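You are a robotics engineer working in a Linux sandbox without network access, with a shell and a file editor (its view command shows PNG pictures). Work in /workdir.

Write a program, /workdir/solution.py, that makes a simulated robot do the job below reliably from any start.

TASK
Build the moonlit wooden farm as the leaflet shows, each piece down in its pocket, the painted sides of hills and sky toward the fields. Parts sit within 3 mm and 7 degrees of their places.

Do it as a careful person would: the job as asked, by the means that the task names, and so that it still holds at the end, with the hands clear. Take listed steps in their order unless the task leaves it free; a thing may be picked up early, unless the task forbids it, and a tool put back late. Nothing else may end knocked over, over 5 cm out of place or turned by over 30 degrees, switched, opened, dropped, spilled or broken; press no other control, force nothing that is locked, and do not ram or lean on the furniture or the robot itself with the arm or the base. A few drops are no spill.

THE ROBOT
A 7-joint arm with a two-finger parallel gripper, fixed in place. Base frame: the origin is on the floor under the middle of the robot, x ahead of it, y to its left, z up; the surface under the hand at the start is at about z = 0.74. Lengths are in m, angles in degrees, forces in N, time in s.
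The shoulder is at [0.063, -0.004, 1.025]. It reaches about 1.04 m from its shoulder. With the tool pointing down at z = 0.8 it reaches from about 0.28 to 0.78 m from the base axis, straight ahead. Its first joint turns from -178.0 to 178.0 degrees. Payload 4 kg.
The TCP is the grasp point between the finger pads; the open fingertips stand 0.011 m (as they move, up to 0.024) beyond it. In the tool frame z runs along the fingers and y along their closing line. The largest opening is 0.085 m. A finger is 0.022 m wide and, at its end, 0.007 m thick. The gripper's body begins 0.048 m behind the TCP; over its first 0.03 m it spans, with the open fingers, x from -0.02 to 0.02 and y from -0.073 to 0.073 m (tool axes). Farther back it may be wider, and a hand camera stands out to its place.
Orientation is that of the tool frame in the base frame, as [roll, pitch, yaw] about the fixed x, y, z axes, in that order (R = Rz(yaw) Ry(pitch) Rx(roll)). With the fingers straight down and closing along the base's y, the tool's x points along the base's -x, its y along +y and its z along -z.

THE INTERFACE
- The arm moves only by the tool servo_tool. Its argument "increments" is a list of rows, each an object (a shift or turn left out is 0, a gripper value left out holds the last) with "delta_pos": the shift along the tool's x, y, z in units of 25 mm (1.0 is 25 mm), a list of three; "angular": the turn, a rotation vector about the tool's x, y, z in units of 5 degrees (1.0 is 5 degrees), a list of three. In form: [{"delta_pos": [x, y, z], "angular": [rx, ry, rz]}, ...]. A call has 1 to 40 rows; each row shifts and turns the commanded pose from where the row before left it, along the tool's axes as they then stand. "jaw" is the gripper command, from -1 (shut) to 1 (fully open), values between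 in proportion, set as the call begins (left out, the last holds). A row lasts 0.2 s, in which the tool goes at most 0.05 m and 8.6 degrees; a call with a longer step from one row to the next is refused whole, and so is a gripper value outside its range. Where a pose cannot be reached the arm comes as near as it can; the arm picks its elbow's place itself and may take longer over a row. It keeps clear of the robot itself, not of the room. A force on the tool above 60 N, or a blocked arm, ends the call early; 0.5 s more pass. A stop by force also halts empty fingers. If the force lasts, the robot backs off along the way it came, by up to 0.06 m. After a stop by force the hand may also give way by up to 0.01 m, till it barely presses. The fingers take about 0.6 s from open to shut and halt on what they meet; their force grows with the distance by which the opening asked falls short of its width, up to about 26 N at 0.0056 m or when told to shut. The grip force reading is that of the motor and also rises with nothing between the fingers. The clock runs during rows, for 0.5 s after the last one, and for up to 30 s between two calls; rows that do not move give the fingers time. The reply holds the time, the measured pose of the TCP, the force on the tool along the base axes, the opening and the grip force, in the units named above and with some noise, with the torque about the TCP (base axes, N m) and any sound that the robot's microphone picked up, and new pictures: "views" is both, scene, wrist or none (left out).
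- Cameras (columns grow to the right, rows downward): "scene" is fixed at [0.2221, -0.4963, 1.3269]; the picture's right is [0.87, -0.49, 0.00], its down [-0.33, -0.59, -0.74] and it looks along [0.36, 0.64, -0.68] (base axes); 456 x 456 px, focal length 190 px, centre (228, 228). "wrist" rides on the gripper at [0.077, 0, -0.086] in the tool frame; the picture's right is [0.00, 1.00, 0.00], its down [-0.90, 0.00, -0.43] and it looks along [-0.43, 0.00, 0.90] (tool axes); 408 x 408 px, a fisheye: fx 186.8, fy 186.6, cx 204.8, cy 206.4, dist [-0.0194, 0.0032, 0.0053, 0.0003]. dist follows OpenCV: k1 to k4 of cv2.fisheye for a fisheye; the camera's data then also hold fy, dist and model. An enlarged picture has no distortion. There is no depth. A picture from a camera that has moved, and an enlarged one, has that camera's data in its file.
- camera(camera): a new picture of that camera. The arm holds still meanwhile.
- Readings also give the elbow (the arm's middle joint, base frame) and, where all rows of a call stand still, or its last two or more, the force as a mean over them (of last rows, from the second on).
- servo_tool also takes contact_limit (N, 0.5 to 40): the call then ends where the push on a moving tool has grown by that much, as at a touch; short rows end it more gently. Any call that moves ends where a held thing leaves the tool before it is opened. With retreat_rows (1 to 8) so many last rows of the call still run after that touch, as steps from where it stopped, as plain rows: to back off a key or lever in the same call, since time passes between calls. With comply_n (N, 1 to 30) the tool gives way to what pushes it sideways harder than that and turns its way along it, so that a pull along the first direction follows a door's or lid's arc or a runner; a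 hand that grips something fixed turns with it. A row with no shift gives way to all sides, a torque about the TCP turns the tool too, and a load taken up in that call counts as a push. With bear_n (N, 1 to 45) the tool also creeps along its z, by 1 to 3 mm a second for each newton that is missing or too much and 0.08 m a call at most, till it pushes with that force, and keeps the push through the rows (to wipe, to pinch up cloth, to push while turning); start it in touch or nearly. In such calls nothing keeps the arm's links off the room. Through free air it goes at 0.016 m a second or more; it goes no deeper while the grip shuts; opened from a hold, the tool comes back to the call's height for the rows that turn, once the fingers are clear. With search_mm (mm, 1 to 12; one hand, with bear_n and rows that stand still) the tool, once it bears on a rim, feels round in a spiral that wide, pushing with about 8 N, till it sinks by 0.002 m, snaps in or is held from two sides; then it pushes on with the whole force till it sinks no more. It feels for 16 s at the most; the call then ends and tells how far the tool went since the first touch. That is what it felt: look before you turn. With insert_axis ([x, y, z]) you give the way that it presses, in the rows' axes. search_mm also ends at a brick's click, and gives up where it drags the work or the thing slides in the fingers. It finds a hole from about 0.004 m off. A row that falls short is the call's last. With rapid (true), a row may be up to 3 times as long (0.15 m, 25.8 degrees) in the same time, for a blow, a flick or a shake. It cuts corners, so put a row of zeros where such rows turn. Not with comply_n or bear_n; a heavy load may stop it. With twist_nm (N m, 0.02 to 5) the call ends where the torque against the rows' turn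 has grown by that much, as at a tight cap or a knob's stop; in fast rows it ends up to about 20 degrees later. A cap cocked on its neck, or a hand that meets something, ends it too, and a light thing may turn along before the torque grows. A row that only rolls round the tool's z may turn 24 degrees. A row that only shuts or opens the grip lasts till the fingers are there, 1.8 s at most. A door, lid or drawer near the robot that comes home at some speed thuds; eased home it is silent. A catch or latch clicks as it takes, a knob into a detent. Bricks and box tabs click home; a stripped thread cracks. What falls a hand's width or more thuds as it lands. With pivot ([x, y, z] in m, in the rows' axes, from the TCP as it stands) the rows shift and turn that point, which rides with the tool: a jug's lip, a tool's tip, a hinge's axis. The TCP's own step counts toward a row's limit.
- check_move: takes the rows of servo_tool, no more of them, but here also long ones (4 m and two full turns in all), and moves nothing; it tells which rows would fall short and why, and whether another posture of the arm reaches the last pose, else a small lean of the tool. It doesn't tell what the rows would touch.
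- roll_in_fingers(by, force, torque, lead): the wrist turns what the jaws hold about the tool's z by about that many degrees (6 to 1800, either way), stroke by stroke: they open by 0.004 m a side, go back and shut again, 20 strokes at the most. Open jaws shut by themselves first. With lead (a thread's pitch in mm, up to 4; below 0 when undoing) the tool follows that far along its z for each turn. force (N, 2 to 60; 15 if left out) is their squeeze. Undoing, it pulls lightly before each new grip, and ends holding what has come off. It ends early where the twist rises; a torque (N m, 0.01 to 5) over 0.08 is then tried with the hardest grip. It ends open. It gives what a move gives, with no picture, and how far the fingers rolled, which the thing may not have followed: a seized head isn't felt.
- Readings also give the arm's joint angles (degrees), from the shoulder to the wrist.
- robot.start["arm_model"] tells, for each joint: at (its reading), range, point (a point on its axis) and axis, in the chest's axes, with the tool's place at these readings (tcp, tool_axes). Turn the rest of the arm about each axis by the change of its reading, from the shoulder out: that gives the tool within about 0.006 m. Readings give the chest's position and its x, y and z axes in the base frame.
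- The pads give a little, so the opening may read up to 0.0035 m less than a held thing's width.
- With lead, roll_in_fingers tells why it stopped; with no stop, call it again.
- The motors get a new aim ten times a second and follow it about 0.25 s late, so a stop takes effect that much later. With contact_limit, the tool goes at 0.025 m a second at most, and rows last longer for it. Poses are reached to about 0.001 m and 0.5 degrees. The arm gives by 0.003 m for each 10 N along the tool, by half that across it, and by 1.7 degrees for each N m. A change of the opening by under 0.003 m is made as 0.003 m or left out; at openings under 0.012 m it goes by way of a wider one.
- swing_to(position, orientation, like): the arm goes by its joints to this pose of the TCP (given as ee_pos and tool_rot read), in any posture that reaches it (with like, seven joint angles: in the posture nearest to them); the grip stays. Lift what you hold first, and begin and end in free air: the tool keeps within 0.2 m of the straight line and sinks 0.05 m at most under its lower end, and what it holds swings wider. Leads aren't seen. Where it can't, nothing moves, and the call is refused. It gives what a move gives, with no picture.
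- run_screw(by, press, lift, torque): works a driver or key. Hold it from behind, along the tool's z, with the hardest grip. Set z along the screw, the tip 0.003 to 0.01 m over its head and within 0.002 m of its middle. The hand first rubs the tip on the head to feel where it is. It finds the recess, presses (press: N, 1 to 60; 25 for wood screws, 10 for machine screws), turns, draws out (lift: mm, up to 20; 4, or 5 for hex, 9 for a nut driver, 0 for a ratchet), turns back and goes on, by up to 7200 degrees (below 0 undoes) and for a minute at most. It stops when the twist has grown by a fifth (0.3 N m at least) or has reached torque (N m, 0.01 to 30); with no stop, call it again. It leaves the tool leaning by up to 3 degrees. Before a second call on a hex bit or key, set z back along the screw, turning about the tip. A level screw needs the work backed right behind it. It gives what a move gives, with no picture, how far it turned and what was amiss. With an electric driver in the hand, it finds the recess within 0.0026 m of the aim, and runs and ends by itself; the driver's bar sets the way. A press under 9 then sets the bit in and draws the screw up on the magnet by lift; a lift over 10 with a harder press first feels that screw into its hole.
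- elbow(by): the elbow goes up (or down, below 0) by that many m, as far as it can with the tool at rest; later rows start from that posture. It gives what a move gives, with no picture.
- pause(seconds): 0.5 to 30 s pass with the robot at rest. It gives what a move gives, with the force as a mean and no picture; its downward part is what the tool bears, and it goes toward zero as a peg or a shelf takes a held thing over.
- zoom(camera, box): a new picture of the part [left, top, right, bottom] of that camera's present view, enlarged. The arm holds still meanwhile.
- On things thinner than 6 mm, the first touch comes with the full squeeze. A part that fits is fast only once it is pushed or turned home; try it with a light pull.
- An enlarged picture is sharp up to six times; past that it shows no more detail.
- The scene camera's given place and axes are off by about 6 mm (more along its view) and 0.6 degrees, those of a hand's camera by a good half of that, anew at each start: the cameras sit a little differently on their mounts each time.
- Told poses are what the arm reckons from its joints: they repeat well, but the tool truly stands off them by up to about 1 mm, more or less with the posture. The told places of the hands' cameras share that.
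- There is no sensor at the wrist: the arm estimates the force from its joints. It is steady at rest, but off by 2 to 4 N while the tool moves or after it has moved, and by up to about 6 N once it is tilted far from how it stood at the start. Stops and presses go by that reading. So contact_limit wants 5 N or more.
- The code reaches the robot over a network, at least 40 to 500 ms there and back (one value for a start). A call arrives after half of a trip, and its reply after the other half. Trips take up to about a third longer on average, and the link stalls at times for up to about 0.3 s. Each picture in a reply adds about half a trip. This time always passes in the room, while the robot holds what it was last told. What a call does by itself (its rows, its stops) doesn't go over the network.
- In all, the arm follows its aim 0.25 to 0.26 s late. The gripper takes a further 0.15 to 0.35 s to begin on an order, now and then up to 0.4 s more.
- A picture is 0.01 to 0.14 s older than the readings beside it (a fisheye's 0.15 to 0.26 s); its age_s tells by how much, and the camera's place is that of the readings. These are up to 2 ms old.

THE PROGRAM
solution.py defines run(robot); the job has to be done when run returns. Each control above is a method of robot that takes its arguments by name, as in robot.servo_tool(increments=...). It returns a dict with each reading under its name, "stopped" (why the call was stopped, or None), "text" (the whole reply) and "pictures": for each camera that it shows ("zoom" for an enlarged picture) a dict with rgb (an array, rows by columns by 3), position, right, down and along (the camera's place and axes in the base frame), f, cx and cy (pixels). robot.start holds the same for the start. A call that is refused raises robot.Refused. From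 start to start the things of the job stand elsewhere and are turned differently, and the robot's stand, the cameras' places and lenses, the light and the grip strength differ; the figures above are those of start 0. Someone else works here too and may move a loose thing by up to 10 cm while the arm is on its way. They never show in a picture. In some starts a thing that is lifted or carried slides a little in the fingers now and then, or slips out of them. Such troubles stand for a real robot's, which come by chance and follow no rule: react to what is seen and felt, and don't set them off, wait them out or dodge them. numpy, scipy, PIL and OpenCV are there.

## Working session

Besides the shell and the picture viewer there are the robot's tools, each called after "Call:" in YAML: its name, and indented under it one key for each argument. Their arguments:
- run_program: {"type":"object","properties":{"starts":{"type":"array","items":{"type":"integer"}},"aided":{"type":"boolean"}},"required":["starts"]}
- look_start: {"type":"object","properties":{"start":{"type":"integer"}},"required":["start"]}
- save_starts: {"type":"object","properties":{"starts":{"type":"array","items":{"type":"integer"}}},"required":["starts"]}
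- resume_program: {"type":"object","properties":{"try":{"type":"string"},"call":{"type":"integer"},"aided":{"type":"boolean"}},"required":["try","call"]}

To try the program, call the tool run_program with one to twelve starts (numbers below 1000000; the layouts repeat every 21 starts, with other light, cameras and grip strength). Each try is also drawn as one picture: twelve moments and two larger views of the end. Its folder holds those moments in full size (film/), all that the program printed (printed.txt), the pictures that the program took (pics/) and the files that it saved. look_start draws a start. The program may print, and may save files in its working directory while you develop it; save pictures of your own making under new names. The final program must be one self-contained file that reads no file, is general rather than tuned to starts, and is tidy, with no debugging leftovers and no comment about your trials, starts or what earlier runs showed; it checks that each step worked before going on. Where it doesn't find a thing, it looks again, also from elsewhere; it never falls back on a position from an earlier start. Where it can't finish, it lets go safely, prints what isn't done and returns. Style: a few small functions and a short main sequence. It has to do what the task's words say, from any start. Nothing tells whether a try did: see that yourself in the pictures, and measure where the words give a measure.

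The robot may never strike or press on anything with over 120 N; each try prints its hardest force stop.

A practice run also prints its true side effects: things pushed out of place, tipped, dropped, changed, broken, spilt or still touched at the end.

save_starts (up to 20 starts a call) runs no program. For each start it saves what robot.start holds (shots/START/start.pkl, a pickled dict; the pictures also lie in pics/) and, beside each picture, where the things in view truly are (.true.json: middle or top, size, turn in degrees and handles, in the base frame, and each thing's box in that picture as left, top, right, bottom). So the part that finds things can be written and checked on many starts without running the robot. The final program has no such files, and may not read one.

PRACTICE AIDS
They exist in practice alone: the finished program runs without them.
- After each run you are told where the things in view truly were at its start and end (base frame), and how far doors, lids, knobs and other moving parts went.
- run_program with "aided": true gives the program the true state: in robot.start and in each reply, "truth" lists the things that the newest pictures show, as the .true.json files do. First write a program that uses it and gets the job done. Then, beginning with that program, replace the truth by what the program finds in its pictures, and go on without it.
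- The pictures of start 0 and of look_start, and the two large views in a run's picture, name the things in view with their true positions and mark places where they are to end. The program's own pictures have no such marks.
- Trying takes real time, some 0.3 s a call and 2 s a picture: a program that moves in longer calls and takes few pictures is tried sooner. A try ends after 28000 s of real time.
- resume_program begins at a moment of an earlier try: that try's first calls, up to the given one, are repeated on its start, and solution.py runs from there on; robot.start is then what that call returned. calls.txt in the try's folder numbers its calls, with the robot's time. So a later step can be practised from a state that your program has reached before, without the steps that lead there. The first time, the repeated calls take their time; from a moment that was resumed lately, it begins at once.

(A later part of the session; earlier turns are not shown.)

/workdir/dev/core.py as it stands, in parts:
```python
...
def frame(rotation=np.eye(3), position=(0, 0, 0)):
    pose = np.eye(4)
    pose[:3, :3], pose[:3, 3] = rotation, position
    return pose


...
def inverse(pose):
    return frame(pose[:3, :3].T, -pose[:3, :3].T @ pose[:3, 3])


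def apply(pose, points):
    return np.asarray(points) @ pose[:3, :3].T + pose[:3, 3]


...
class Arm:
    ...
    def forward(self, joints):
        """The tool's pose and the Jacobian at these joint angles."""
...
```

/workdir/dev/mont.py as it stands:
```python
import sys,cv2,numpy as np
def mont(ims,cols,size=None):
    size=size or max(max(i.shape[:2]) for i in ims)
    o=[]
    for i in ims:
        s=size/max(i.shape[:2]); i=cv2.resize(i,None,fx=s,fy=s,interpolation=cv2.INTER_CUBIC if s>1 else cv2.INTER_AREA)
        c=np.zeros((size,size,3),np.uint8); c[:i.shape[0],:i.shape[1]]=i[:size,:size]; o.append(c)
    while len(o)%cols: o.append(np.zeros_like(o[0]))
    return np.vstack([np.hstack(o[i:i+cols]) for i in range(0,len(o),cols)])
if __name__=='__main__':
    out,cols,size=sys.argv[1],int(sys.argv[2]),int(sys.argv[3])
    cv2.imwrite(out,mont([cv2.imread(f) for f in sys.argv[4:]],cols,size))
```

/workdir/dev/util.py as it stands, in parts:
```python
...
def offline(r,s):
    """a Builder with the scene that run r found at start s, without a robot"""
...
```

```bash
cd /workdir; cat src/40_board.py src/45_pieces.py; cat dev/util.py dev/hook.py dev/sum.py dev/ed.py
```

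```text
# ---------------------------------------------------------------- the board and its surroundings

GRID = 3 * MM


def pocket_outline(x, y, depth, width=None, yaw=0):
    """The corners of a pocket's rim, anticlockwise, in the board's frame."""
    if width is None:
        corners = ring(depth / 2, 0, 24)
    else:
        corners = np.array([(1, 1, 0), (-1, 1, 0), (-1, -1, 0), (1, -1, 0)]) * (depth / 2, width / 2, 0)
    return apply(shift(x, y) @ turn(Z, yaw), corners) * MM


def rim_points(names):
    """Points on the rims of these pockets, and the rims' directions there."""
    points, directions = [], []
    for name in names:
        corners = pocket_outline(*POCKETS[name])
        for a, b in zip(corners, np.roll(corners, -1, 0)):
            count = int(np.linalg.norm(b - a) / (5 * MM)) + 1
            points += [a + (b - a) * (k + 0.5) / count for k in range(count)]
            directions += [unit(b - a)] * count
    return np.array(points), np.array(directions)


def level_grid(centre, height):
    span = np.arange(-0.6, 0.6, GRID)
    return np.stack(np.meshgrid(centre[0] + span, centre[1] + span, [height], indexing="ij"), -1)[:, :, 0]


def match_board(view, empty=tuple(POCKETS)):
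    """The likeliest pose of the board, by the dark pattern of its empty pockets."""
    grid = level_grid(view.pose[:3, 3], TABLE_Z + BOARD_TOP)
    top_view = cv2.GaussianBlur(sample(view.rgb, view.project(grid)), (0, 0), 0.8).clip(1)
    grey = np.log(top_view.mean(-1) + 10)
    wood = (top_view[..., 0] > 1.2 * top_view[..., 2]) & (top_view[..., 0] > 25)
    dark = (cv2.morphologyEx(grey, cv2.MORPH_CLOSE, np.ones((7, 7))) - grey).clip(0, 0.4) * wood
    best = (-1.0, None)
    for yaw in range(0, 360, 4):
        pattern = np.zeros((480, 480), np.float32)
        for pocket in map(POCKETS.get, empty):
            corners = np.round(apply(turn(Z, yaw), pocket_outline(*pocket))[:, 1::-1] / GRID * 4 + 240)
            cv2.fillPoly(pattern, [corners.astype(np.int32)], 1.0 if pocket[2] < 20 else 0.3)
        pattern = cv2.GaussianBlur(pattern, (0, 0), 4)[::4, ::4]
        scores = cv2.matchTemplate(dark, pattern, cv2.TM_CCOEFF_NORMED) * (cv2.blur(dark, (120, 120)) > 0.005)[60:-59, 60:-59]
        row, column = np.unravel_index(scores.argmax(), scores.shape)
        if scores[row, column] > best[0]:
            best = (scores[row, column], shift(*grid[row + 60, column + 60]) @ turn(Z, yaw))
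    return best[1]


def painted_area(views, centre, paint):
    """The points, level with the centre, of the largest area near it that all the views see in this paint."""
    grid = level_grid(centre, centre[2])
    seen = np.min([np.where(view.shows(view.project(grid)), sample(cv2.blur(view.paints[paint], (5, 5)), view.project(grid)), 9)
                   for view in views], 0)
    areas = cv2.connectedComponents(cv2.medianBlur(np.uint8((seen > 0.65) & (seen < 9)), 3))[1]
    near = np.bincount(areas[np.linalg.norm(grid - centre, axis=-1) < 0.3], minlength=2)
    if near[1:].max() < 500:
        raise Failed(f"no {paint} area is in sight")
    return grid[areas == 1 + near[1:].argmax()][:, :2].astype(np.float32)


def find_mat(views, board):
    """The corners of the wooden mat under the board."""
    corners = cv2.boxPoints(cv2.minAreaRect(painted_area(views, apply(board, (MAT_TOP - BOARD_TOP) * Z), "wood")))
    return np.array([(x, y, z) for x, y in corners for z in (TABLE_Z, TABLE_Z + MAT_TOP)])


def find_leaflet(views, board):
    """The corners of the leaflet's stand, by the lower edge of its white page."""
    page = painted_area(views, apply(board, 0.3 * X - BOARD_TOP * Z), "white")
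    corners = cv2.approxPolyDP(cv2.convexHull(page), 5 * MM, True)[:, 0]
    a, b = max(zip(corners, np.roll(corners, -1, 0)), key=lambda side: (side[0] - side[1]) @ board[:2, 1])
    edge = shift(*a, TABLE_Z) @ turn(Z, np.degrees(np.arctan2(b[0] - a[0], a[1] - b[1])))
    back, left = ((page - a) @ edge[:2, :2]).T
    return apply(edge @ shift(y=(left[back < 0.03].min() + left[back < 0.03].max()) / 2), LEAFLET)


def find_rims(view, board, points, directions, reach):
    """Where rim points truly show, looking up to reach (mm) across the rim: points, pixels, normals."""
    pixels = view.project(apply(board, points))
    along = view.project(apply(board, points + MM * directions)) - pixels
    normals = unit(along[:, ::-1] * (-1, 1))
    span = max(2.5, reach * np.median(np.linalg.norm(along, axis=1)))
    steps = np.arange(-span - 1, span + 1, 0.125)
    grey = np.log(sample(view.rgb, pixels[:, None] + steps[:, None] * normals[:, None]).mean(-1) + 400)
    rise = grey[:, 12:] - grey[:, :-12]
    top = rise.argmax(1)
    good = (rise.max(1) > 0.008) & (top > 0) & (top < rise.shape[1] - 1) & view.shows(pixels + span * normals) & view.shows(pixels - span * normals)
    return points[good], (pixels + steps[top + 6, None] * normals)[good], normals[good]


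def fit_board(views, board, mount, reaches, board_play, mount_play, empty=tuple(POCKETS)):
    """Adjusts the board's pose and the camera's mount, each within its play, to the rims in the views.

    Returns both, and the share of the rim points in sight that then fit.
    """
    points, directions = rim_points(empty)
    play, step = np.r_[board_play, mount_play], np.zeros(12)

    def misfit(step):
        placed, mounted = board @ nudge((step * play)[:6]), mount @ nudge((step * play)[6:])
        return np.concatenate([((view.project(apply(placed, at), view.told @ mounted) - pixels) * normals).sum(1)
                               for view, (at, pixels, normals) in zip(views, found)] + [0.3 * step])

    for reach in reaches:
        for view in views:
            view.pose = view.told @ mount @ nudge((step * play)[6:])
        found = [find_rims(view, board @ nudge(step * play), points, directions, reach) for view in views]
        step = least_squares(misfit, step, loss="cauchy", f_scale=0.4 * reach, max_nfev=15).x
    fitting = np.sum(np.abs(misfit(step)[:-12]) < 1.5)
    board, mount = board @ nudge(step * play), mount @ nudge((step * play)[6:])
    in_sight = sum(view.shows(view.project(apply(board, points))).sum() for view in views)
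    return board, mount, fitting / max(in_sight, 40)


# ---------------------------------------------------------------- pieces in pictures

def outline(shape, pose, view):
    """For each painted solid: its paint, its points on the piece's silhouette, their pixels and normals."""
    polygons = []
    for _, corners in shape.solids:
        pixels = view.project(apply(pose, corners))
        order = cv2.convexHull(pixels.astype(np.float32), returnPoints=False).ravel()
        sides = np.roll(pixels[order], -1, 0) - pixels[order]
        normals = unit(sides[:, ::-1] * (1, -1))
        polygons.append((corners[np.r_[order, order[0]]], np.linalg.norm(sides, axis=1), normals,
                         (normals * pixels[order]).sum(1)))
    spacing = max(2, max(2 * MM, shape.radius / 25) / view.pixel_size(apply(pose, shape.middle)))
    for (paint, _), (corners, lengths, normals, _) in zip(shape.solids, polygons):
        ends = np.r_[0, np.cumsum(lengths)]
        along = np.linspace(0, ends[-1], min(300, int(ends[-1] / spacing) + 3))[1:-1]
        points = np.transpose([np.interp(along, ends, column) for column in corners.T])
        pixels, outward = view.project(apply(pose, points)), normals[np.searchsorted(ends, along) - 1]
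        free = np.all([((pixels + outward) @ sides.T > limits).any(1) for _, _, sides, limits in polygons], 0)
        free &= view.shows(pixels) & view.shows(pixels + 3 * outward)
        if paint != "wood" and free.any():
            yield paint, points[free], pixels[free], outward[free]


def find_edges(shape, pose, view, ground, reach):
    """The silhouette's points in sight, their normals, and how many pixels out the edge truly is (or NaN)."""
    span = max(3, reach * MM / view.pixel_size(apply(pose, shape.middle)))
    steps = np.arange(-span - 3, span + 3, 0.25)
    found = [(np.zeros((0, 3)), np.zeros((0, 2)), np.zeros(0))]
    for paint, points, pixels, normals in outline(shape, pose, view):
        lines = pixels[:, None] + steps[:, None] * normals[:, None]
        match, colour = cv2.blur(sample(view.paints[paint], lines), (7, 1)), sample(view.rgb, lines)
        drop = (match[:, :-24] - match[:, 24:]).clip(0)
        strength = drop * np.linalg.norm(colour[:, 15:-9] - colour[:, 9:-15], axis=-1)
        rows, top = np.arange(len(lines)), (strength / (1 + (steps[12:-12] / span) ** 2)).argmax(1)
        peak = (strength - 0.6 * strength[rows, top, None]).clip(1e-9) * (np.abs(steps[12:-12] - steps[top + 12, None]) < 2)
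        offsets = np.where((drop[rows, top] > 0.2) & (strength[rows, top] > 2), peak @ steps[12:-12] / peak.sum(1), np.nan)
        inside, spots = pixels - 2 * normals, apply(pose, points)
        covered = (sample(view.painted, inside) > 0.7) & (match.max(1) < 0.5)
        in_sight = ~covered & (spots[:, 2] > ground.at(spots) - 3 * MM)
        found.append((points[in_sight], normals[in_sight], offsets[in_sight]))
    return [np.concatenate(column) for column in zip(*found)]


def fit_piece(shape, pose, views, ground, play, reaches=(6, 4, 3, 2, 1.5), pivot=None):
    """Adjusts a piece's pose to its silhouettes, within a play (mm, degrees) along and about the pivot's axes."""
    pivot, step = shift(*apply(pose, shape.middle)) if pivot is None else pivot, np.zeros(7)

    def moved(step):
        return pivot @ nudge(step) @ inverse(pivot) @ pose

    for reach in reaches:
        equations = [np.zeros((0, 9))]
        for view in views:
            points, normals, offsets = find_edges(shape, moved(step), view, ground, reach)
            size = view.pixel_size(pivot[:3, 3]) / MM
            pixels = view.project(np.array([apply(moved(step + 0.1 * change), points) for change in np.eye(7)]))
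            slopes = np.c_[((pixels[:6] - pixels[6]) * normals).sum(-1).T * size / 0.1, np.ones(len(points))]
            noise = np.full(len(points), np.hypot(0.15, 0.4 * size))
            equations.append(np.c_[slopes, offsets * size + slopes[:, :6] @ step[:6], noise][~np.isnan(offsets)])
        slopes, wanted, noise = np.split(np.vstack(equations), (7, 8), axis=1)
        for _ in range(4):
            misfit = (slopes @ step[:, None] - wanted) / np.maximum(0.25 * reach, 2 * noise)
            weighted = slopes / (1 + misfit ** 2) / (4 * noise ** 2)
            step = np.linalg.solve(weighted.T @ slopes + np.diag(1 / np.r_[play, 0.3] ** 2), weighted.T @ wanted).ravel()
    return moved(step)


def likeness(shape, pose, views, ground):
    """How well the views show the piece in this pose, by its outline and its paints (0 to 1)."""
    edges, paints = [np.zeros(3)], [np.zeros(10)]
    for view in views:
        offsets = find_edges(shape, pose, view, ground, 2)[2]
        edges.append(np.nan_to_num(np.exp(-(offsets / np.hypot(1.2, MM / view.pixel_size(pose[:3, 3]))) ** 2)))
        match = np.full(view.hidden.shape, np.nan, np.float32)
        solids = [(paint, ground.cut(apply(pose, corners))) for paint, corners in shape.solids]
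        for paint, corners in sorted(solids, key=lambda solid: -np.linalg.norm(solid[1].mean(0) - view.pose[:3, 3])):
            np.copyto(match, view.paints[paint], where=view.silhouette([corners]) > view.hidden)
        paints.append(match[(match > 0.4) | (match >= 0) & (view.painted < 0.7)] > 0.4)
    return np.concatenate(edges).mean() * np.concatenate(paints).mean()


def fit_cases(shape, pose, views, ground, cases, pivot=None):
    """The score and the pose that each case leads to: a play, the reaches, and how unlikely the case is."""
    poses = [fit_piece(shape, pose, views, ground, play, reaches, pivot) for play, reaches, _ in cases]
    return [(likeness(shape, pose, views, ground) - doubt, pose) for pose, (_, _, doubt) in zip(poses, cases)]


def likeliest(finds):
    return max(finds, key=lambda find: find[0])


def showing(views, shape, pose):
    return [view for view in views if view.shows(view.project(apply(pose, shape.points))).mean() > 0.25]


def guesses(shape, view, taken, ground, attitudes):
    """For each patch of the piece's paint outside the taken area: a rough score and the pose that covers it best."""
    match = np.where((view.hidden > 0) | (taken > 0), 0.4, view.paints[shape.paint]).astype(np.float32)
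    patches = cv2.morphologyEx((match > 0.55).astype(np.uint8), cv2.MORPH_OPEN, np.ones((4, 4)))
    solids = [corners for paint, corners in shape.solids if paint == shape.paint]
    middle = np.vstack(solids).mean(0)
    for (left, top, width, height, area), centre in zip(*(part[1:] for part in cv2.connectedComponentsWithStats(patches)[2:])):
        size = view.pixel_size(view.on_level(centre, TABLE_Z))
        if not 0.25 * np.prod(np.sort(shape.size)[:2]) < area * size ** 2 < 40 * shape.radius ** 2:
            continue
        floor, border = ground.at(view.on_level(centre, TABLE_Z + BOARD_TOP)), int(2 * shape.radius / size)
        gains = cv2.copyMakeBorder(match - 0.5, *[border] * 4, cv2.BORDER_CONSTANT, value=-0.1)
        gains, tried = gains[top:top + height + 2 * border, left:left + width + 2 * border], []
        for attitude in attitudes:
            level = floor - apply(attitude, shape.points - middle)[:, 2].min()
            pose = shift(*view.on_level(centre, level)) @ attitude @ shift(*-middle)
            polygons = [view.project(apply(pose, corners)) for corners in solids]
            corner, extent = np.vstack(polygons).min(0), np.ptp(np.vstack(polygons), axis=0).astype(int) + 1
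            mask = filled(np.minimum(extent[::-1], gains.shape), [pixels - corner for pixels in polygons])
            _, gain, _, at = cv2.minMaxLoc(cv2.matchTemplate(gains, mask, cv2.TM_CCORR))
            spot = view.on_level(centre - corner + at + (left - border, top - border), level)
            tried.append((gain / max(area, mask.sum()), shift(*spot) @ attitude @ shift(*-middle)))
        yield likeliest(tried)


def fit_resting(shape, pose, views, ground, lean):
    """The likeness and pose of a piece that rests on something, leaning by up to about so many degrees."""
    views = showing(views, shape, pose)
    pose = fit_piece(shape, pose, views, ground, (20, 20, 5, lean, lean, 15), (8, 8, 5, 3))
    corners = apply(pose, shape.points)
    levels = np.sort(ground.at(corners))
    gaps = corners[:, 2].min() - levels[np.diff(levels, prepend=0) > 3 * MM]
    if pose[2, 2] > 0.99 and ground.at(pose[:3, 3]) > TABLE_Z + 2 * MAT_TOP:
        gaps = np.r_[gaps, gaps[-1] + (shape.sink if levels[-1] > TABLE_Z + RACK_TOP + 3 * MM else RACK_DEPTH)]
    poses = [fit_piece(shape, shift(z=-gap) @ pose, views, ground, (20, 20, 0.4, lean, lean, 15), (5, 3, 1.5))
             for gap in [*gaps[gaps < 14 * MM]] + [0] * int(gaps[-1] > 5 * MM or lean > 1 and np.abs(gaps).min() > 3 * MM)]
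    return likeliest((likeness(shape, pose, views, ground), pose) for pose in poses)


def find_piece(shape, views, taken, ground, enough=1.0):
    """The likeness and the pose of the best match for a piece; standing counts as likelier than fallen or leaning."""
    best = (0.0, None)
    for fallen, rest in enumerate(shape.rests):
        attitudes = [turn(Z, yaw) @ rest for yaw in range(0, 360 if fallen else 360 // (shape.folds or 360), 15)]
        rough = [guess for view, mask in zip(views, taken) for guess in guesses(shape, view, mask, ground, attitudes)]
        for _, pose in sorted(rough, key=lambda guess: -guess[0])[:4]:
            flips = (0, 180) if fallen or shape.folds == 1 else [0]
            for flip, lean in itertools.product(flips, (0.01, 10)):
                score, fitted = fit_resting(shape, about(apply(pose, shape.middle), turn(Z, flip)) @ pose, views, ground, lean)
                best = likeliest([best, (score - 0.04 * bool(fallen) - 0.005 * lean, fitted)])
            if best[0] > enough:
                return best
    return best


import sys,pickle,time,json,glob,types;sys.path.insert(0,'/workdir/dev')
from core import *
from mont import mont
np.set_printoptions(suppress=True,precision=2,linewidth=200)
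def load(run):
    d=pickle.load(open(f'/workdir/runs/{run}/log.pkl','rb'));V=[]
    for i,l in enumerate(d['log']):
        v=View.__new__(View);v.__dict__.update(l);v.raw=cv2.imdecode(l['png'],1);v.hidden=np.zeros(v.raw.shape[:2],np.float32);v.rgb=(v.raw*l['gain']).astype(np.float32);v.index=i;V.append(v)
    return V,d
def vec(T): return np.r_[T[:3,3]*1000,Rotation.from_matrix(T[:3,:3]).as_rotvec(degrees=True)]
def bgr(v,txt=None):
    im=np.ascontiguousarray(v.rgb.clip(0,255).astype(np.uint8)[:,:,::-1])
    if txt is not None: cv2.putText(im,str(txt),(5,20),0,.7,(0,255,255),2)
    return im
def truth(s):
    T={}
    for c in('scene','wrist'):
        for x in json.load(open(f'/workdir/shots/{s%21}/pics/000_{c}.true.json'))['things']: T[x['name'],tuple(x['centre'])]=x
    return list(T.values())
def true_board(s):
    sky=[x for x in truth(s) if 'sky' in x['name']][0]
    return shift(*sky['centre'][:2],.769)@turn(Z,sky['yaw']+90)@shift(-.118,-.28)
def fake_arm(s=0): return Arm(types.SimpleNamespace(start=pickle.load(open(f'/workdir/shots/{s}/start.pkl','rb'))))
NAMES={'night sky panel':'sky','olive hill panel':'olive hill','wide green hill':'wide hill','narrow green hill':'narrow hill','wooden moon':'moon','wooden tree':'tree','green field tile':'green tile','red field tile':'red tile','olive field tile':'olive tile','wooden barn':'barn','barn roof':'barn roof','wooden farmhouse':'farmhouse','farmhouse roof':'farmhouse roof','wooden chimney':'chimney','wooden silo':'silo','silo dome':'dome','wooden pumpkin':'pumpkin'}
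def load13(s):
    V,d=load(f'013_start{s}');B,M=pickle.load(open('/workdir/dev/cal13.pkl','rb'))[s]
    px=np.vstack([v.raw[::4,::4].reshape(-1,3) for v in V[10:18]]).astype(float);g=190/np.median(px[(px.min(1)>110)&(px.max(1)<1.3*px.min(1))],0)
    for v in V: v.pose=v.told@M;v.gain=g;v.balance(g)
    return V,B,M
S13=(0,1,2,4,7,8,10,13,14,15)

def load78():
    M=nudge([-2.3,-.8,-3.5,0,.05,-.12]);o={}
    for n in '78':
        for i,l in enumerate(pickle.load(open(f'/workdir/runs/00{n}_start0/log.pkl','rb'))):
            if l['tag'] not in('hand','multi'): v=o[f'{n}.{i}']=View(l['pic'],M,190/np.array([191.9,192.6,194.0]));v.tag=l['tag']
    return o
PC=dict(green=(120,160,0),leaf=(0,255,0),olive=(0,220,220),orange=(0,140,255),brown=(30,60,130),red=(0,0,255),navy=(255,0,0),grey=(200,0,200),white=(255,255,255),wood=(70,70,70))
def labels(v):
    im=np.zeros(v.rgb.shape,np.uint8)
    for n,c in PC.items(): im[v.paints[n]>.5]=c
    return im
def draw(im,v,shape,pose,col=(255,255,0),k=1):
    for _,_,px,_ in outline(shape,pose,v):
        for u in px: cv2.circle(im,tuple(((u+.5)*k-.5).round().astype(int)),0 if k<2 else 1,col,-1)
    return im
def cmp_truth(s,name,pose):
    c=apply(pose,SHAPES[name].middle);T=[x for x in truth(s) if NAMES[x['name']]==name]
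    if not T: return ''
    x=min(T,key=lambda x:np.linalg.norm(c-x['centre']));return 'err %s tilt %d'%(((c-x['centre'])*1000).round(1),x['tilt'])
def loadf(run):
    V,d=load(run)
    class L(list):
        def __getitem__(s,i):
            if isinstance(i,slice): return [s[k] for k in range(*i.indices(len(s)))]
            v=list.__getitem__(s,i)
            if not hasattr(v,'paints'): v.balance(v.gain);v.hidden=v.silhouette([apply(v.tool,l) for l in finger_links(v.gap)])
            return v
    return L(V),d
def sheet(ims,cols,out,size=None):
    if size: ims=[cv2.resize(i,(size,size),interpolation=cv2.INTER_AREA) for i in ims]
    ims=ims+[ims[0]*0]*(-len(ims)%cols)
    cv2.imwrite(out,np.vstack([np.hstack(ims[k:k+cols]) for k in range(0,len(ims),cols)]))
def loadf(run):
    d=pickle.load(open(f'/workdir/runs/{run}/log.pkl','rb'))
    class L:
        @functools.lru_cache(10)
        def one(s,i):
            l=d['log'][i];v=View.__new__(View);v.__dict__.update(l);v.raw=cv2.imdecode(l['png'],1);v.hidden=np.zeros(v.raw.shape[:2],np.float32);v.index=i
            v.balance(v.gain if np.ndim(v.gain) else d['log'][-1]['gain']);v.hidden=v.silhouette([apply(v.tool,l) for l in finger_links(v.gap)]);return v
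        def __getitem__(s,i): return [s.one(k) for k in range(*i.indices(len(s)))] if isinstance(i,slice) else [s.one(k) for k in i] if isinstance(i,(list,tuple)) else s.one(i)
        def __len__(s): return len(d['log'])
    return L(),d
@functools.lru_cache(1)
def RUN(r,s): return loadf(f'{r}_start{s}')
def offline(r,s):
    """a Builder with the scene that run r found at start s, without a robot"""
    V,d=RUN(r,s);B=[k[2] for k in d['keep'] if k[0]=='board'][0];idx=d['keep'][0][3]
    sc=Scene(B,V[idx]);F=[k for k in itertools.takewhile(lambda k:k[0]!='board',d['keep'])][1:]
    for p,k in zip(sc.pieces,F):
        p.pose=[k[2] for k in F if k[1]==p.name][sum(q.name==p.name and q.pose is not None for q in sc.pieces)];p.resolve(p.middle-B[:3,3])
    b=Builder.__new__(Builder);b.arm=fake_arm(s%21);b.eye=Eye(b.arm);b.scene=sc;b.held=None;b.sky_aside=False
    return b
import pickle as _pickle, time as _time, os as _os, builtins as _b, traceback as _tb
np.set_printoptions(suppress=True, precision=1, linewidth=200)
LOG, KEEP, CTX = [], [], {}
def _logged(method):
    def wrapped(self, *a, **k):
        v = method(self, *a, **k); CTX['arm'] = self.arm
        LOG.append(dict(told=v.told, pose=v.pose, focal=v.focal, centre=v.centre, distortion=v.distortion, gain=self.gain, tool=self.arm.pose, args=a,
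                        gap=self.arm.state['finger_gap'], time=self.arm.state['time'], q=self.arm.state['joint angles'], png=cv2.imencode('.png', v.raw)[1]))
        v.index = len(LOG) - 1
        return v
    return wrapped
Eye.zoom, Eye.wide = _logged(Eye.zoom), _logged(Eye.wide)
def dump(**extra): _pickle.dump(dict(log=LOG, keep=KEEP, **extra), open('log.pkl', 'wb'))
def vec(T): return np.r_[T[:3,3]*1000,Rotation.from_matrix(T[:3,:3]).as_rotvec(degrees=True)]
def note(*a):
    with open('out.txt', 'a') as f: _b.print('%5.0f v%-3d' % (CTX['arm'].state['time'] if CTX else 0, len(LOG) - 1), *[('%.2f' % x if isinstance(x, (float, np.floating)) else x) for x in a], file=f)
def keep(tag, name, pose, views): KEEP.append((tag, name, pose, [v.index for v in views]))
_run = run
def run(robot):
    try: _run(robot)
    except Exception: note(_tb.format_exc()); print('CRASH', _tb.format_exc()[-400:])
    note('END cpu', _time.process_time()); dump()
import sys,re,glob
for f in sorted(glob.glob(f'/workdir/runs/{sys.argv[1]}*/out.txt')):
    out=[];last=None
    for l in open(f):
        t=l[11:].strip()
        if t.startswith('STEP'):
            if t!=last: out.append([t[5:],''])
            last=t
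        elif not out: continue
        elif t.startswith('down'): out[-1][1]+='M' if 'MISS' in t else '.'
        elif 'SLID' in t: out[-1][1]+='s'
        elif 'FREE' in t: out[-1][1]+='f'
        elif 'ASIDE' in t: out[-1][1]+='A'
        elif t.startswith(('FAILED','STOP','SHORT','gone','Traceback','MOVED')): out[-1][1]+=f' <{l[:5].strip()} {t[:64]}> '
        elif t.startswith('inspect') and float(t.split()[-1])>5: out[-1][1]+=f' <moved {t.split()[-1]}> '
    print(f.split('/')[-2],l[:10].strip(),'|',' | '.join(f'{n} {e}' for n,e in out if e!='.')[:int(sys.argv[2]) if sys.argv[2:] else 900])
def sub(f,a,b,n=1):
    f='/workdir/src/'+f;s=open(f).read(); assert a in s,(f,a); open(f,'w').write(s.replace(a,b) if n==0 else s.replace(a,b,n))
def between(f,a,b,new):
    f='/workdir/src/'+f;s=open(f).read();i=s.index(a);j=s.index(b,i+1) if b else len(s);open(f,'w').write(s[:i]+new+s[j:])
```

```bash
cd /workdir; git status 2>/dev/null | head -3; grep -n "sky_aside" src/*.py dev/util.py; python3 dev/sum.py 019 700
```

```text
src/80_job.py:19:        self.sky_aside = False
src/80_job.py:321:        elif self.behind_sky(piece) and not self.sky_aside:
src/80_job.py:323:            self.sky_aside = self.bring(self.scene.sky, "olive hill")
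src/80_job.py:337:        if self.sky_aside and not self.behind_sky(piece):
src/80_job.py:339:            self.sky_aside = not self.bring(scene.sky, "rack")
dev/util.py:82:    b=Builder.__new__(Builder);b.arm=fake_arm(s%21);b.eye=Eye(b.arm);b.scene=sc;b.held=None;b.sky_aside=False
019_start10 1474 v234 | red tile  <208 FAILED the red tile has moved>  <moved 78.01> . | farmhouse roof MMM. | right tree A.. | chimney .. | olive hill  <1265 FAILED the olive hill can't be reached> .
019_start11 1355 v239 | red tile M. | olive tile M. | left tree M. | middle tree fM. | right tree A.. | chimney .. | olive hill  <1156 FAILED the olive hill can't be reached>  <1170 FAILED the olive hill can't be reached> . | moon  <moved 5.89> .
019_start12 1782 v295 | green tile A.. | red tile M <359 SHORT 3.30 0.20 [-20.0, 55.7, -0.7, 41.5, 1.2, 82.0, 64.4]> . <405 FAILED the sky does not sit home> M. <520 FAILED the sky does not sit home> M. <635 FAILED the sky does not sit home> M.. | pumpkin  <976 FAILED the fingers met something beside the pumpkin> . | barn roof M. | middle tree M.
019_start14 1558 v244 | green tile  <135 FAILED the green tile has moved>  <moved 30.23> . | barn  <moved 8.37> s. | silo  <moved 5.79> A <483 STOP stopped in row 14: the arm was blocked (forearm on somethin>  <483 SHORT 23.84 1.22 [-98.2, 72.8, 9.4, 34.3, -30.0, 106.9, -31.6]>  <483 FAILED stopped in row 14: the arm was blocked (forearm on someth> A.A.. | farmhouse roof  <734 STOP stopped in row 6: the held thing left the tool; the command>  <734 SHORT 64.56 0.87 [-50.0, 32.0, 9.2, 109.7, -7.6, 38.6, 19.6]>  <734 FAILED stopped in row 6: the held thing left the tool; the comma> M <768 STOP None [-0.7, 1.7, 1.6] []>  <768 SHORT 29.60 1.28 [-9.2, 61.9, -11.6, 2.3, 11.5, 100.7, -0.1]> . | barn roof  <865 STOP stopped
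019_start15 1358 v208 | right tree A.A.. | moon . <1242 FAILED the moon does not sit home>  <moved 12.80> .
019_start16 2176 v356 | green tile A.Af... | olive tile A.. | barn  <588 STOP stopped in row 11: the held thing left the tool; the comman>  <588 SHORT 11.27 0.59 [-23.6, 40.0, 20.9, 83.4, -15.7, 59.5, -86.4]>  <588 FAILED stopped in row 11: the held thing left the tool; the comm>  <617 STOP None [-1.4, 3.6, 0.0] []>  <617 SHORT 14.44 0.59 [-17.8, 62.2, -10.1, 1.3, 9.9, 101.1, -0.1]>  <628 gone sky 7.26> . | silo  <762 STOP stopped in row 7: the held thing left the tool; the command>  <762 SHORT 138.37 15.88 [-62.5, 43.0, 2.3, 77.8, -1.9, 59.1, 79.2]>  <762 FAILED stopped in row 7: the held thing left the tool; the comma> . | olive hill  <1326 FAILED the olive hill can't be reached>  <1334 FAILED the olive hill can'
019_start17 1216 v256 | green tile  <124 SHORT 28.68 1.66 [1.4, 42.8, -13.8, 85.3, 12.6, 52.0, 104.5]>  <124 FAILED the green tile has moved>  <127 SHORT 29.95 1.62 [2.5, 54.0, -13.0, 58.1, 11.0, 70.6, 110.1]>  <128 SHORT 11.44 0.69 [1.4, 51.3, -14.0, 52.9, 10.4, 78.2, 112.1]>  <moved 13.54>  <137 SHORT 32.52 1.72 [1.7, 44.0, -13.7, 82.3, 11.1, 54.5, 104.8]>  <137 FAILED the green tile has moved>  <139 SHORT 31.46 1.80 [3.3, 54.3, -13.9, 59.3, 12.6, 68.3, 109.7]>  <141 SHORT 3.60 0.14 [4.3, 51.0, -12.7, 53.7, 10.5, 76.7, 111.1]>  <144 SHORT 3.56 0.15 [-9.2, 34.9, -14.5, 87.6, 9.8, 58.8, 116.6]>  <moved 42.05> . | red tile  <moved 45.37> . | olive tile  <moved 49.81> . | farmhouse  <moved 41.30> . | barn  <moved 38.
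019_start18 1715 v347 | barn roof MMsMMMMMMMMM <668 FAILED the barn roof does not go in> M. | right tree MMM. | olive hill  <1029 FAILED the olive hill can't be reached>  <1036 FAILED the olive hill can't be reached>  <1044 FAILED the olive hill can't be reached>  <1051 FAILED the olive hill can't be reached>  | moon . <1106 FAILED the moon does not sit home>  <moved 14.52> . <1152 FAILED the moon does not sit home> . | olive hill A.A.A.A.A.A.As.A.A.A.A.A.
019_start19 980 v197 | olive tile  <216 FAILED the olive tile has moved>  <moved 97.48> . | pumpkin A..
019_start20 1231 v236 | right tree A.. | chimney . <884 FAILED the sky does not sit home> .. | moon  <moved 5.51> .
019_start6 1470 v295 | red tile M. | olive hill  <773 FAILED the olive hill can't be reached>  <780 FAILED the olive hill can't be reached>  <787 FAILED the olive hill can't be reached>  <794 FAILED the olive hill can't be reached>  | sky A.. | olive hill A.A.A.A.A.A.A.A.A.A.A.A.
019_start9 1979 v319 | green tile M. | farmhouse  <moved 82.44> . | barn roof  <moved 8.23> . | left tree M. | right tree A. <733 FAILED the sky does not sit home> . | wide hill A.A.A.A.A.A.A.A.A.A.A.A. | narrow hill A.A.A.A.A.A.A.A.A.A.A.A. | olive hill A <1792 SHORT 8.78 0.47 [-60.0, 29.8, 6.3, 105.7, -5.3, 44.6, 69.0]>  <1795 SHORT 3.61 0.70 [-59.6, 29.3, 6.5, 106.6, -5.0, 43.6, 68.7]>  <1796 SHORT 4.32 0.81 [-59.5, 29.3, 6.5, 106.7, -5.0, 43.4, 68.6]> M <moved 79.34>  <1815 FAILED the olive hill can't be reached>  <1835 FAILED the olive hill can't be reached>  <1841 FAILED the olive hill can't be reached>  <1847 FAILED the olive hill can't be reached>  | olive hill  <1952 FAILED the olive hill can't be reached
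```

```bash
cd /workdir; cat dev/build.py dev/t17.py dev/t23.py; grep -n "olive hill" -A6 runs/019_start6/out.txt | head -60
```

```text
import sys,glob,re
src=''.join(open(f).read() for f in sorted(glob.glob('/workdir/src/*.py')))
clean=''.join(l for l in src.splitlines(True) if not l.rstrip().endswith('# DEV'))
open('/workdir/dev/core.py','w').write(clean)
extra=''.join(open(f'/workdir/dev/{f}.py').read() for f in sys.argv[1:] if f!='final')
if len(sys.argv)>1: open('/workdir/solution.py','w').write((src.rstrip()+'\n\n\n'+extra) if extra else clean.rstrip()+'\n')
"""t17.py COLS SIZE run:idx,idx run:idx ... -> /tmp/a.png (centre crops with overlays)"""
from util import *
ims=[]
for a in sys.argv[3:]:
    r,l=a.split(':');V,d=loadf(r.replace('_','_start'))
    for i in map(int,l.split(',')):
        im=bgr(V[i],f'{r}:{i}');last={}
        for tag,name,pose,idx in d['keep']:
            if i in idx and pose is not None and tag!='held0': last[name,tag=='find' and len(idx)>4 and len(last)]=pose
        for (name,_),pose in last.items():
            if name: draw(im,V[i],SHAPES[name],pose)
            else:
                for u in V[i].project(apply(pose,rim_points(POCKETS)[0])): cv2.circle(im,tuple(u.round().astype(int)),0,(255,255,0),-1)
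        ims.append(im)
sheet(ims,int(sys.argv[1]),'/tmp/a.png',int(sys.argv[2]))
from util import *
b=offline('018',int(sys.argv[1]));sc=b.scene
if sys.argv[1]=='7':
    V,d=RUN('018',7);p=[p for p in sc.pieces if p.name=='barn roof'][0];sc.search(V[[84,85,86]],p,.85,p.pose);print('roof',angle(Z,p.pose[:3,2]),likeness(p.shape,p.pose,V[[84,85,86]],sc.ground),cmp_truth(7,'barn roof',p.pose))
for name in sys.argv[2:]:
    p=[p for p in sc.pieces if p.name==name][0];p0=p.pose;sh=p.shape
    for k,rest in enumerate(sh.rests+[turn(Y,180)]*('tile' in name)):
        if k:
            r=turn(Z,70)@rest@shift(*-sh.middle);p.pose=next(b.free_spots(p))@shift(z=-apply(r,sh.points)[:,2].min())@r
        o=[round(angle(Z,p.pose[:3,2]))];t=time.time()
        for n in range(4):
            if angle(Z,p.pose[:3,2])<40: break
            P=b.plan_aside(p)
            if not P: o.append('STUCK');break
            o.append('->%d(c%d pick%d put%d)'%(angle(Z,P.target[:3,2]),P.cost,angle(-Z,(p.pose@P.grasp)[:3,2]),angle(-Z,(P.target@P.grasp)[:3,2])));p.pose=P.target@nudge(np.random.randn(6)*.3)
        print(name,*o,'%.0fs'%(time.time()-t))
    p.pose=p0
139:  760 v152 STEP olive hill
140-  773 v156   inspect 0.85 0.85 [ 61.8 279.9 -15.3] tilt 0 moved 1.08
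141:  773 v156   FAILED the olive hill can't be reached
142:  773 v156 STEP olive hill
143-  780 v160   inspect 0.87 0.85 [ 61.9 279.9 -16. ] tilt 0 moved 0.74
144:  780 v160   FAILED the olive hill can't be reached
145:  780 v160 STEP olive hill
146-  787 v164   inspect 0.87 0.85 [ 61.7 279.8 -15.9] tilt 0 moved 0.20
147:  787 v164   FAILED the olive hill can't be reached
148:  787 v164 STEP olive hill
149-  794 v168   inspect 0.89 0.85 [ 61.8 280.1 -16.6] tilt 0 moved 0.74
150:  794 v168   FAILED the olive hill can't be reached
151-  794 v168 STEP moon
152-  808 v170   inspect 0.74 0.68 [-57.6 369.9 -16.1] tilt 0 moved 1.29
153-  808 v170   plan 7.00 [ -0.    0.  128.5] pitch 0.00 twist 49 85
154-  816 v171   grip 0.60 0.16 gap 7.90 8.00 [-0.3 -0.2 -0.7  0.1  0.1 -0. ]
155-  824 v172   inhand 0.80 0.76 0.68  foot [-0.4  0.2  0. ] rot [-0.1 -0.2 -0. ] gap 7.90
156-  824 v173   board 1.00 [0.09, 0.08, -0.36, 0.01]
--
173:  939 v196 STEP olive hill
174-  952 v200   inspect 0.87 0.85 [ 61.7 279.5 -16. ] tilt 0 moved 0.85
175-  952 v200   plan ASIDE 30.90 [-0.  30.7 94.7] pitch 20.00 tilt 0.00
176-  970 v202   grip 0.92 0.43 gap 9.20 9.00 [-0.2 -0.3 -0.4  0.1  0.1  0.1]
177-  979 v204   inhand 0.89 0.81 0.77  foot [ 0.5 -0.1  0.2] rot [-0.1  0.2  0.1] gap 8.90
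178-  989 v204   down n 7 [ 0.9  0.1 -3.5] [-0.4  0.3  0.3] [-2.0, -0.3, -1.0] j3 -7.30 
179:  993 v204 STEP olive hill
180- 1005 v208   inspect 0.90 0.85 [  25.9 -259.6  -20. ] tilt 0 moved 0.70
181- 1005 v208   plan ASIDE 3.52 [-0.  35.  95.5] pitch 0.00 tilt 0.00
182- 1020 v210   grip 0.94 0.20 gap 9.20 9.00 [-0.4 -0.2  0.   0.   0.1  0.1]
183- 1023 v212   inhand 0.93 0.87 0.79  foot [ 0.3 -0.2  0. ] rot [ 0.1 -0.   0.1] gap 8.90
184- 1029 v212   down n 1 [-0.1 -0.1 -2.9] [-0.   0.   0.4] [-0.2, 0.5, 1.8] j3 3.20 
185: 1033 v212 STEP olive hill
186- 1045 v216   inspect 0.94 0.85 [  24.7 -259.5  -21.1] tilt 0 moved 1.07
187- 1045 v216   plan ASIDE 3.56 [-0.  35.  95.5] pitch 0.00 tilt 0.00
188- 1061 v218   grip 0.89 0.43 gap 9.20 9.00 [-0.3 -0.   0.6 -0.1  0.2 -0. ]
189- 1064 v220   inhand 0.92 0.87 0.77  foot [ 0.3 -0.1  0. ] rot [-0.   0.   0.1] gap 8.90
190- 1070 v220   down n 1 [ 0.2 -0.1 -2.7] [0.2 0.1 1.5] [-1.3, 2.4, 0.9] j3 2.90 
191: 1074 v220 STEP olive hill
192- 1086 v224   inspect 0.88 0.85 [  25.1 -259.2  -19.8] tilt 0 moved 1.56
193- 1086 v224   plan ASIDE 3.66 [-0.  35.  95.5] pitch 0.00 tilt 0.00
194- 1102 v226   grip 0.93 0.14 gap 8.90 9.00 [ 0.2  0.2 -0.1  0.1 -0.  -0.1]
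195- 1105 v228   inhand 0.92 0.86 0.77  foot [ 0.4 -0.3 -0. ] rot [ 0.  -0.   0.2] gap 8.90
196- 1112 v228   down n 3 [ 0.2  0.1 -3. ] [0.  0.4 0.1] [-0.8, 1.3, 2.6] j3 3.00 
197: 1116 v228 STEP olive hill
198- 1128 v232   inspect 0.91 0.85 [  24.9 -259.8  -20.7] tilt 0 moved 1.05
199- 1128 v232   plan ASIDE 3.53 [-0.  35.  95.5] pitch 0.00 tilt 0.00
200- 1143 v234   grip 0.93 0.28 gap 8.90 9.00 [ 0.2  0.7 -0.1 -0.1  0.1 -0.2]
201- 1146 v236   inhand 0.92 0.84 0.76  foot [ 0.3 -0.2 -0. ] rot [ 0.1 -0.   0.2] gap 8.90
202- 1158 v236   down n 7 [ 0.4 -0.5 -2.4] [0.7 0.3 1.1] [0.3, -0.3, 2.7] j3 3.10 
203: 1162 v236 STEP olive hill
204- 1174 v240   inspect 0.90 0.85 [  25.7 -259.1  -21.6] tilt 0 moved 0.72
205- 1174 v240   plan ASIDE 4.06 [-0.  35.  95.5] pitch 0.00 tilt 0.00
206- 1189 v242   grip 0.91 0.57 gap 9.20 9.00 [ 0.3 -0.1 -0.6  0.1  0.  -0. ]
207- 1192 v244   inhand 0.92 0.87 0.74  foot [ 0.4 -0.4  0. ] rot [-0.   0.   0.1] gap 8.90
208- 1201 v244   down n 6 [ 0.1 -0.4 -3.8] [0.5 0.4 2.4] [-2.5, 1.4, 1.9] j3 4.00 
209: 1205 v244 STEP olive hill
210- 1217 v248   inspect 0.92 0.85 [  25.2 -259.5  -20.5] tilt 0 moved 1.81
211- 1217 v248   plan ASIDE 3.65 [-0.  35.  95.5] pitch 0.00 tilt 0.00
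212- 1233 v250   grip 0.83 0.26 gap 9.20 9.00 [ 0.2 -0.2  0.   0.  -0.1  0.1]
213- 1236 v252   inhand 0.92 0.86 0.77  foot [ 0.3 -0.2  0. ] rot [-0.  0.  0.] gap 8.90
```

```bash
cd /workdir; sed -n '/SKY ASIDE/,/STEP olive tile/p' runs/019_start12/out.txt | cut -c1-170 | grep -v "board\|STEP" | head -70; cd dev; cat > t30.py <<'E'
from util import *
b=offline('019',14);a=b.arm
q=np.radians([-98.2, 72.8, 9.4, 34.3, -30.0, 106.9, -31.6]);p,_=a.forward(q)
print(apply(inverse(b.scene.board)@p,[0*Z,-.31*Z]))
chain=np.eye(4)
for h,ax,c in zip(a.hinges,a.axes,q-a.rest):
    print(apply(inverse(b.scene.board)@chain,h));r=cv2.Rodrigues(ax*c)[0];chain=chain@frame(r,h-r@h)
E
OMP_NUM_THREADS=1 python3 t30.py
```

```text
  133 v21    SKY ASIDE
  167 v25    inspect 0.85 0.91 [116.9 279.9 -17. ] tilt 0 moved 2.19
  167 v25    plan 9.17 [ -0.    0.  139.5] pitch 0.00 twist 65 90
  188 v27    grip 0.87 0.64 gap 9.00 9.00 [ 0.  -0.2  0.1 -0.   0.1  0. ]
  195 v29    inhand 0.89 0.85 0.74  foot [ 0.9 -0.9 -0.1] rot [0.2 0.2 0.1] gap 9.00
  219 v30    down n 7 [ 1.4  0.4 -1.4] [1.2 0.1 0. ] [-2.7, 0.8, -0.3] j3 -5.70 
  228 v34    seat 0.90 0.91 [-0.5  0.4 -1.5] [-0.   0.  -0.1]
  250 v37    inspect 0.95 0.91 [155.4 176.6 -23.3] tilt 19 moved 0.53
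  250 v37    plan 102.33 [ 0.   1.6 35.9] pitch 20.00 twist -38 -56
  264 v38    grip 0.75 0.18 gap 30.10 30.00 [-0.2 -0.4 -0.6  0.1 -0.  -0. ]
  271 v39    inhand 0.89 0.84 0.74  foot [-0.3  0.5 -0.2] rot [-0.  -0.1 -0. ] gap 30.10
  283 v40    down n 2 [  3.7  -0.3 -10.2] [ 0.3 -0.4 -0.1] [-0.9, -0.6, 0.1] j3 20.10 
  291 v42    seat 0.90 0.92 [ 0.2 -0.5  0.5] [0.8 2.8 0. ]
  291 v42    SKY BACK
  304 v46    inspect 0.85 0.91 [52.   0.3 -8.6] tilt 0 moved 1.11
  304 v46    plan 10.38 [ -0.    0.  139.5] pitch 0.00 twist 89 65
  324 v48    grip 0.88 0.28 gap 9.00 9.00 [ 0.4 -0.   0.4 -0.  -0.   0. ]
  331 v50    inhand 0.80 0.75 0.73  foot [-0.1 -2.8  0. ] rot [ 0.7 -0.   0.1] gap 9.00
  358 v51    down n 7 [ 0.8  0.6 -7.5] [ 0.6  0.5 -7.3] [1.1, 0.3, 0.0] j3 -0.70 MISS
  359 v51    SHORT 3.30 0.20 [-20.0, 55.7, -0.7, 41.5, 1.2, 82.0, 64.4]
  361 v53    inhand 0.95 0.89 0.79  foot [ 0.5  1.4 -0.1] rot [-0.4  0.2 -0. ] gap 9.00
  385 v54    down n 7 [ 0.6 -1.2 -1.7] [ 0.6 -0.6  2.2] [-2.4, -2.3, 0.2] j3 -1.00 
  394 v58    seat 0.90 0.91 [ 0.   0.7 -2.7] [0.  0.2 0. ]
  405 v64    seat 0.92 0.92 [ 0.1  0.8 -2.9] [0.  0.1 0. ]
  405 v64    FAILED the sky does not sit home
  405 v64    SKY BACK
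  423 v68    inspect 0.87 0.91 [117.5 280.3 -16.4] tilt 0 moved 1.14
  423 v68    plan 4.52 [ -0.    0.  139.5] pitch 0.00 twist 65 65
  444 v70    grip 0.76 0.47 gap 9.00 9.00 [ 0.2  0.2  0.3  0.  -0.  -0. ]
  450 v72    inhand 0.79 0.73 0.72  foot [-0.  -3.2  0. ] rot [ 0.8 -0.   0.1] gap 9.00
  472 v73    down n 4 [ 0.5  1.2 -7.4] [ 1.   1.7 -7.4] [-1.9, -0.6, 0.3] j3 -5.70 MISS
  476 v75    inhand 0.92 0.88 0.77  foot [-0.  2.  0.] rot [-0.5  0.   0. ] gap 9.00
  499 v76    down n 7 [ 0.7  0.1 -1.6] [0.5 0.1 2.4] [-0.8, 1.3, -0.6] j3 -6.00 
  508 v80    seat 0.90 0.91 [-0.4  1.2 -2.5] [-0.   0.1  0. ]
  520 v86    seat 0.88 0.89 [-0.2  1.1 -2.6] [0.1 0.  0. ]
  520 v86    FAILED the sky does not sit home
  520 v86    SKY BACK
  538 v90    inspect 0.84 0.91 [117.3 280.4 -15.8] tilt 0 moved 1.51
  538 v90    plan 4.54 [ -0.    0.  139.5] pitch 0.00 twist 65 65
  560 v92    grip 0.86 0.66 gap 9.00 9.00 [-0.2 -0.1  0.4 -0.   0.   0. ]
  565 v94    inhand 0.83 0.78 0.74  foot [-0.  -2.8  0. ] rot [ 0.8 -0.   0.2] gap 9.00
  585 v95    down n 3 [ 0.3  0.1 -7.9] [ 0.2 -1.4 -6.6] [-0.4, 1.2, 0.0] j3 -6.10 MISS
  588 v97    inhand 0.93 0.82 0.76  foot [ 0.8  1.4 -0.1] rot [-0.4  0.2 -0. ] gap 9.00
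  615 v98    down n 7 [ 0.7 -0.1 -1.4] [ 1.1 -0.1  1.8] [-2.1, 0.6, 2.1] j3 -6.20 
  624 v102   seat 0.92 0.93 [-0.4  0.7 -2.6] [-0.1  0.2  0. ]
  635 v108   seat 0.92 0.92 [-0.4  0.7 -2.8] [ 0.1  0.1 -0. ]
  635 v108   FAILED the sky does not sit home
  635 v108   SKY BACK
  652 v112   inspect 0.84 0.91 [117.2 280.6 -16.6] tilt 0 moved 0.91
  652 v112   plan 4.62 [ -0.    0.  139.5] pitch 0.00 twist 65 65
  674 v114   grip 0.87 0.69 gap 9.00 9.00 [ 0.  -0.1  0.2  0.  -0.1  0.1]
  680 v116   inhand 0.77 0.74 0.71  foot [ 0.4 -2.9 -0. ] rot [0.8 0.1 0.2] gap 9.00
  707 v117   down n 7 [ 1.8  1.1 -7. ] [ 2.5  0.7 -7.1] [0.5, 2.2, 1.5] j3 -5.70 MISS
  710 v119   inhand 0.94 0.90 0.80  foot [-0.5  1.3  0.1] rot [-0.4 -0.2 -0. ] gap 9.00
  734 v120   down n 7 [ 1.2 -0.3 -0.8] [ 1.1 -0.1  2.1] [-2.5, -0.8, -0.9] j3 -5.70 
  743 v124   seat 0.94 0.94 [-0.2  0.9 -2.1] [0.  0.3 0. ]
  755 v127   inspect 0.79 0.92 [-108.9  373.2  -19.6] tilt 0 moved 1.68
  755 v127   plan 81.32 [-0.   4.1 37.3] pitch 10.00 twist 85 42
  766 v128   grip 0.95 0.02 gap 30.10 30.00 [ 0.6  0.2  1.3  0.  -0.   0.1]
  775 v129   inhand 0.93 0.86 0.78  foot [-0.6 -0.2 -0.4] rot [ 0.  -0.1 -0. ] gap 30.10
  789 v130   down n 5 [-1.8 -0.1 -9.6] [-0.  -0.6 -0.7] [0.1, 2.6, 1.1] j3 9.40 
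  796 v132   seat 0.90 0.91 [-0.6 -0.2 -0.1] [-2.  -1.4  0.1]
[[-0.08 -0.44  0.05]
 [-0.09 -0.63  0.29]]
[-0.48 -0.05  0.13]
[-0.49 -0.06  0.26]
[-0.37 -0.22  0.32]
[-0.25 -0.38  0.38]
[-0.14 -0.55  0.32]
[-0.09 -0.63  0.29]
[-0.08 -0.53  0.16]
```

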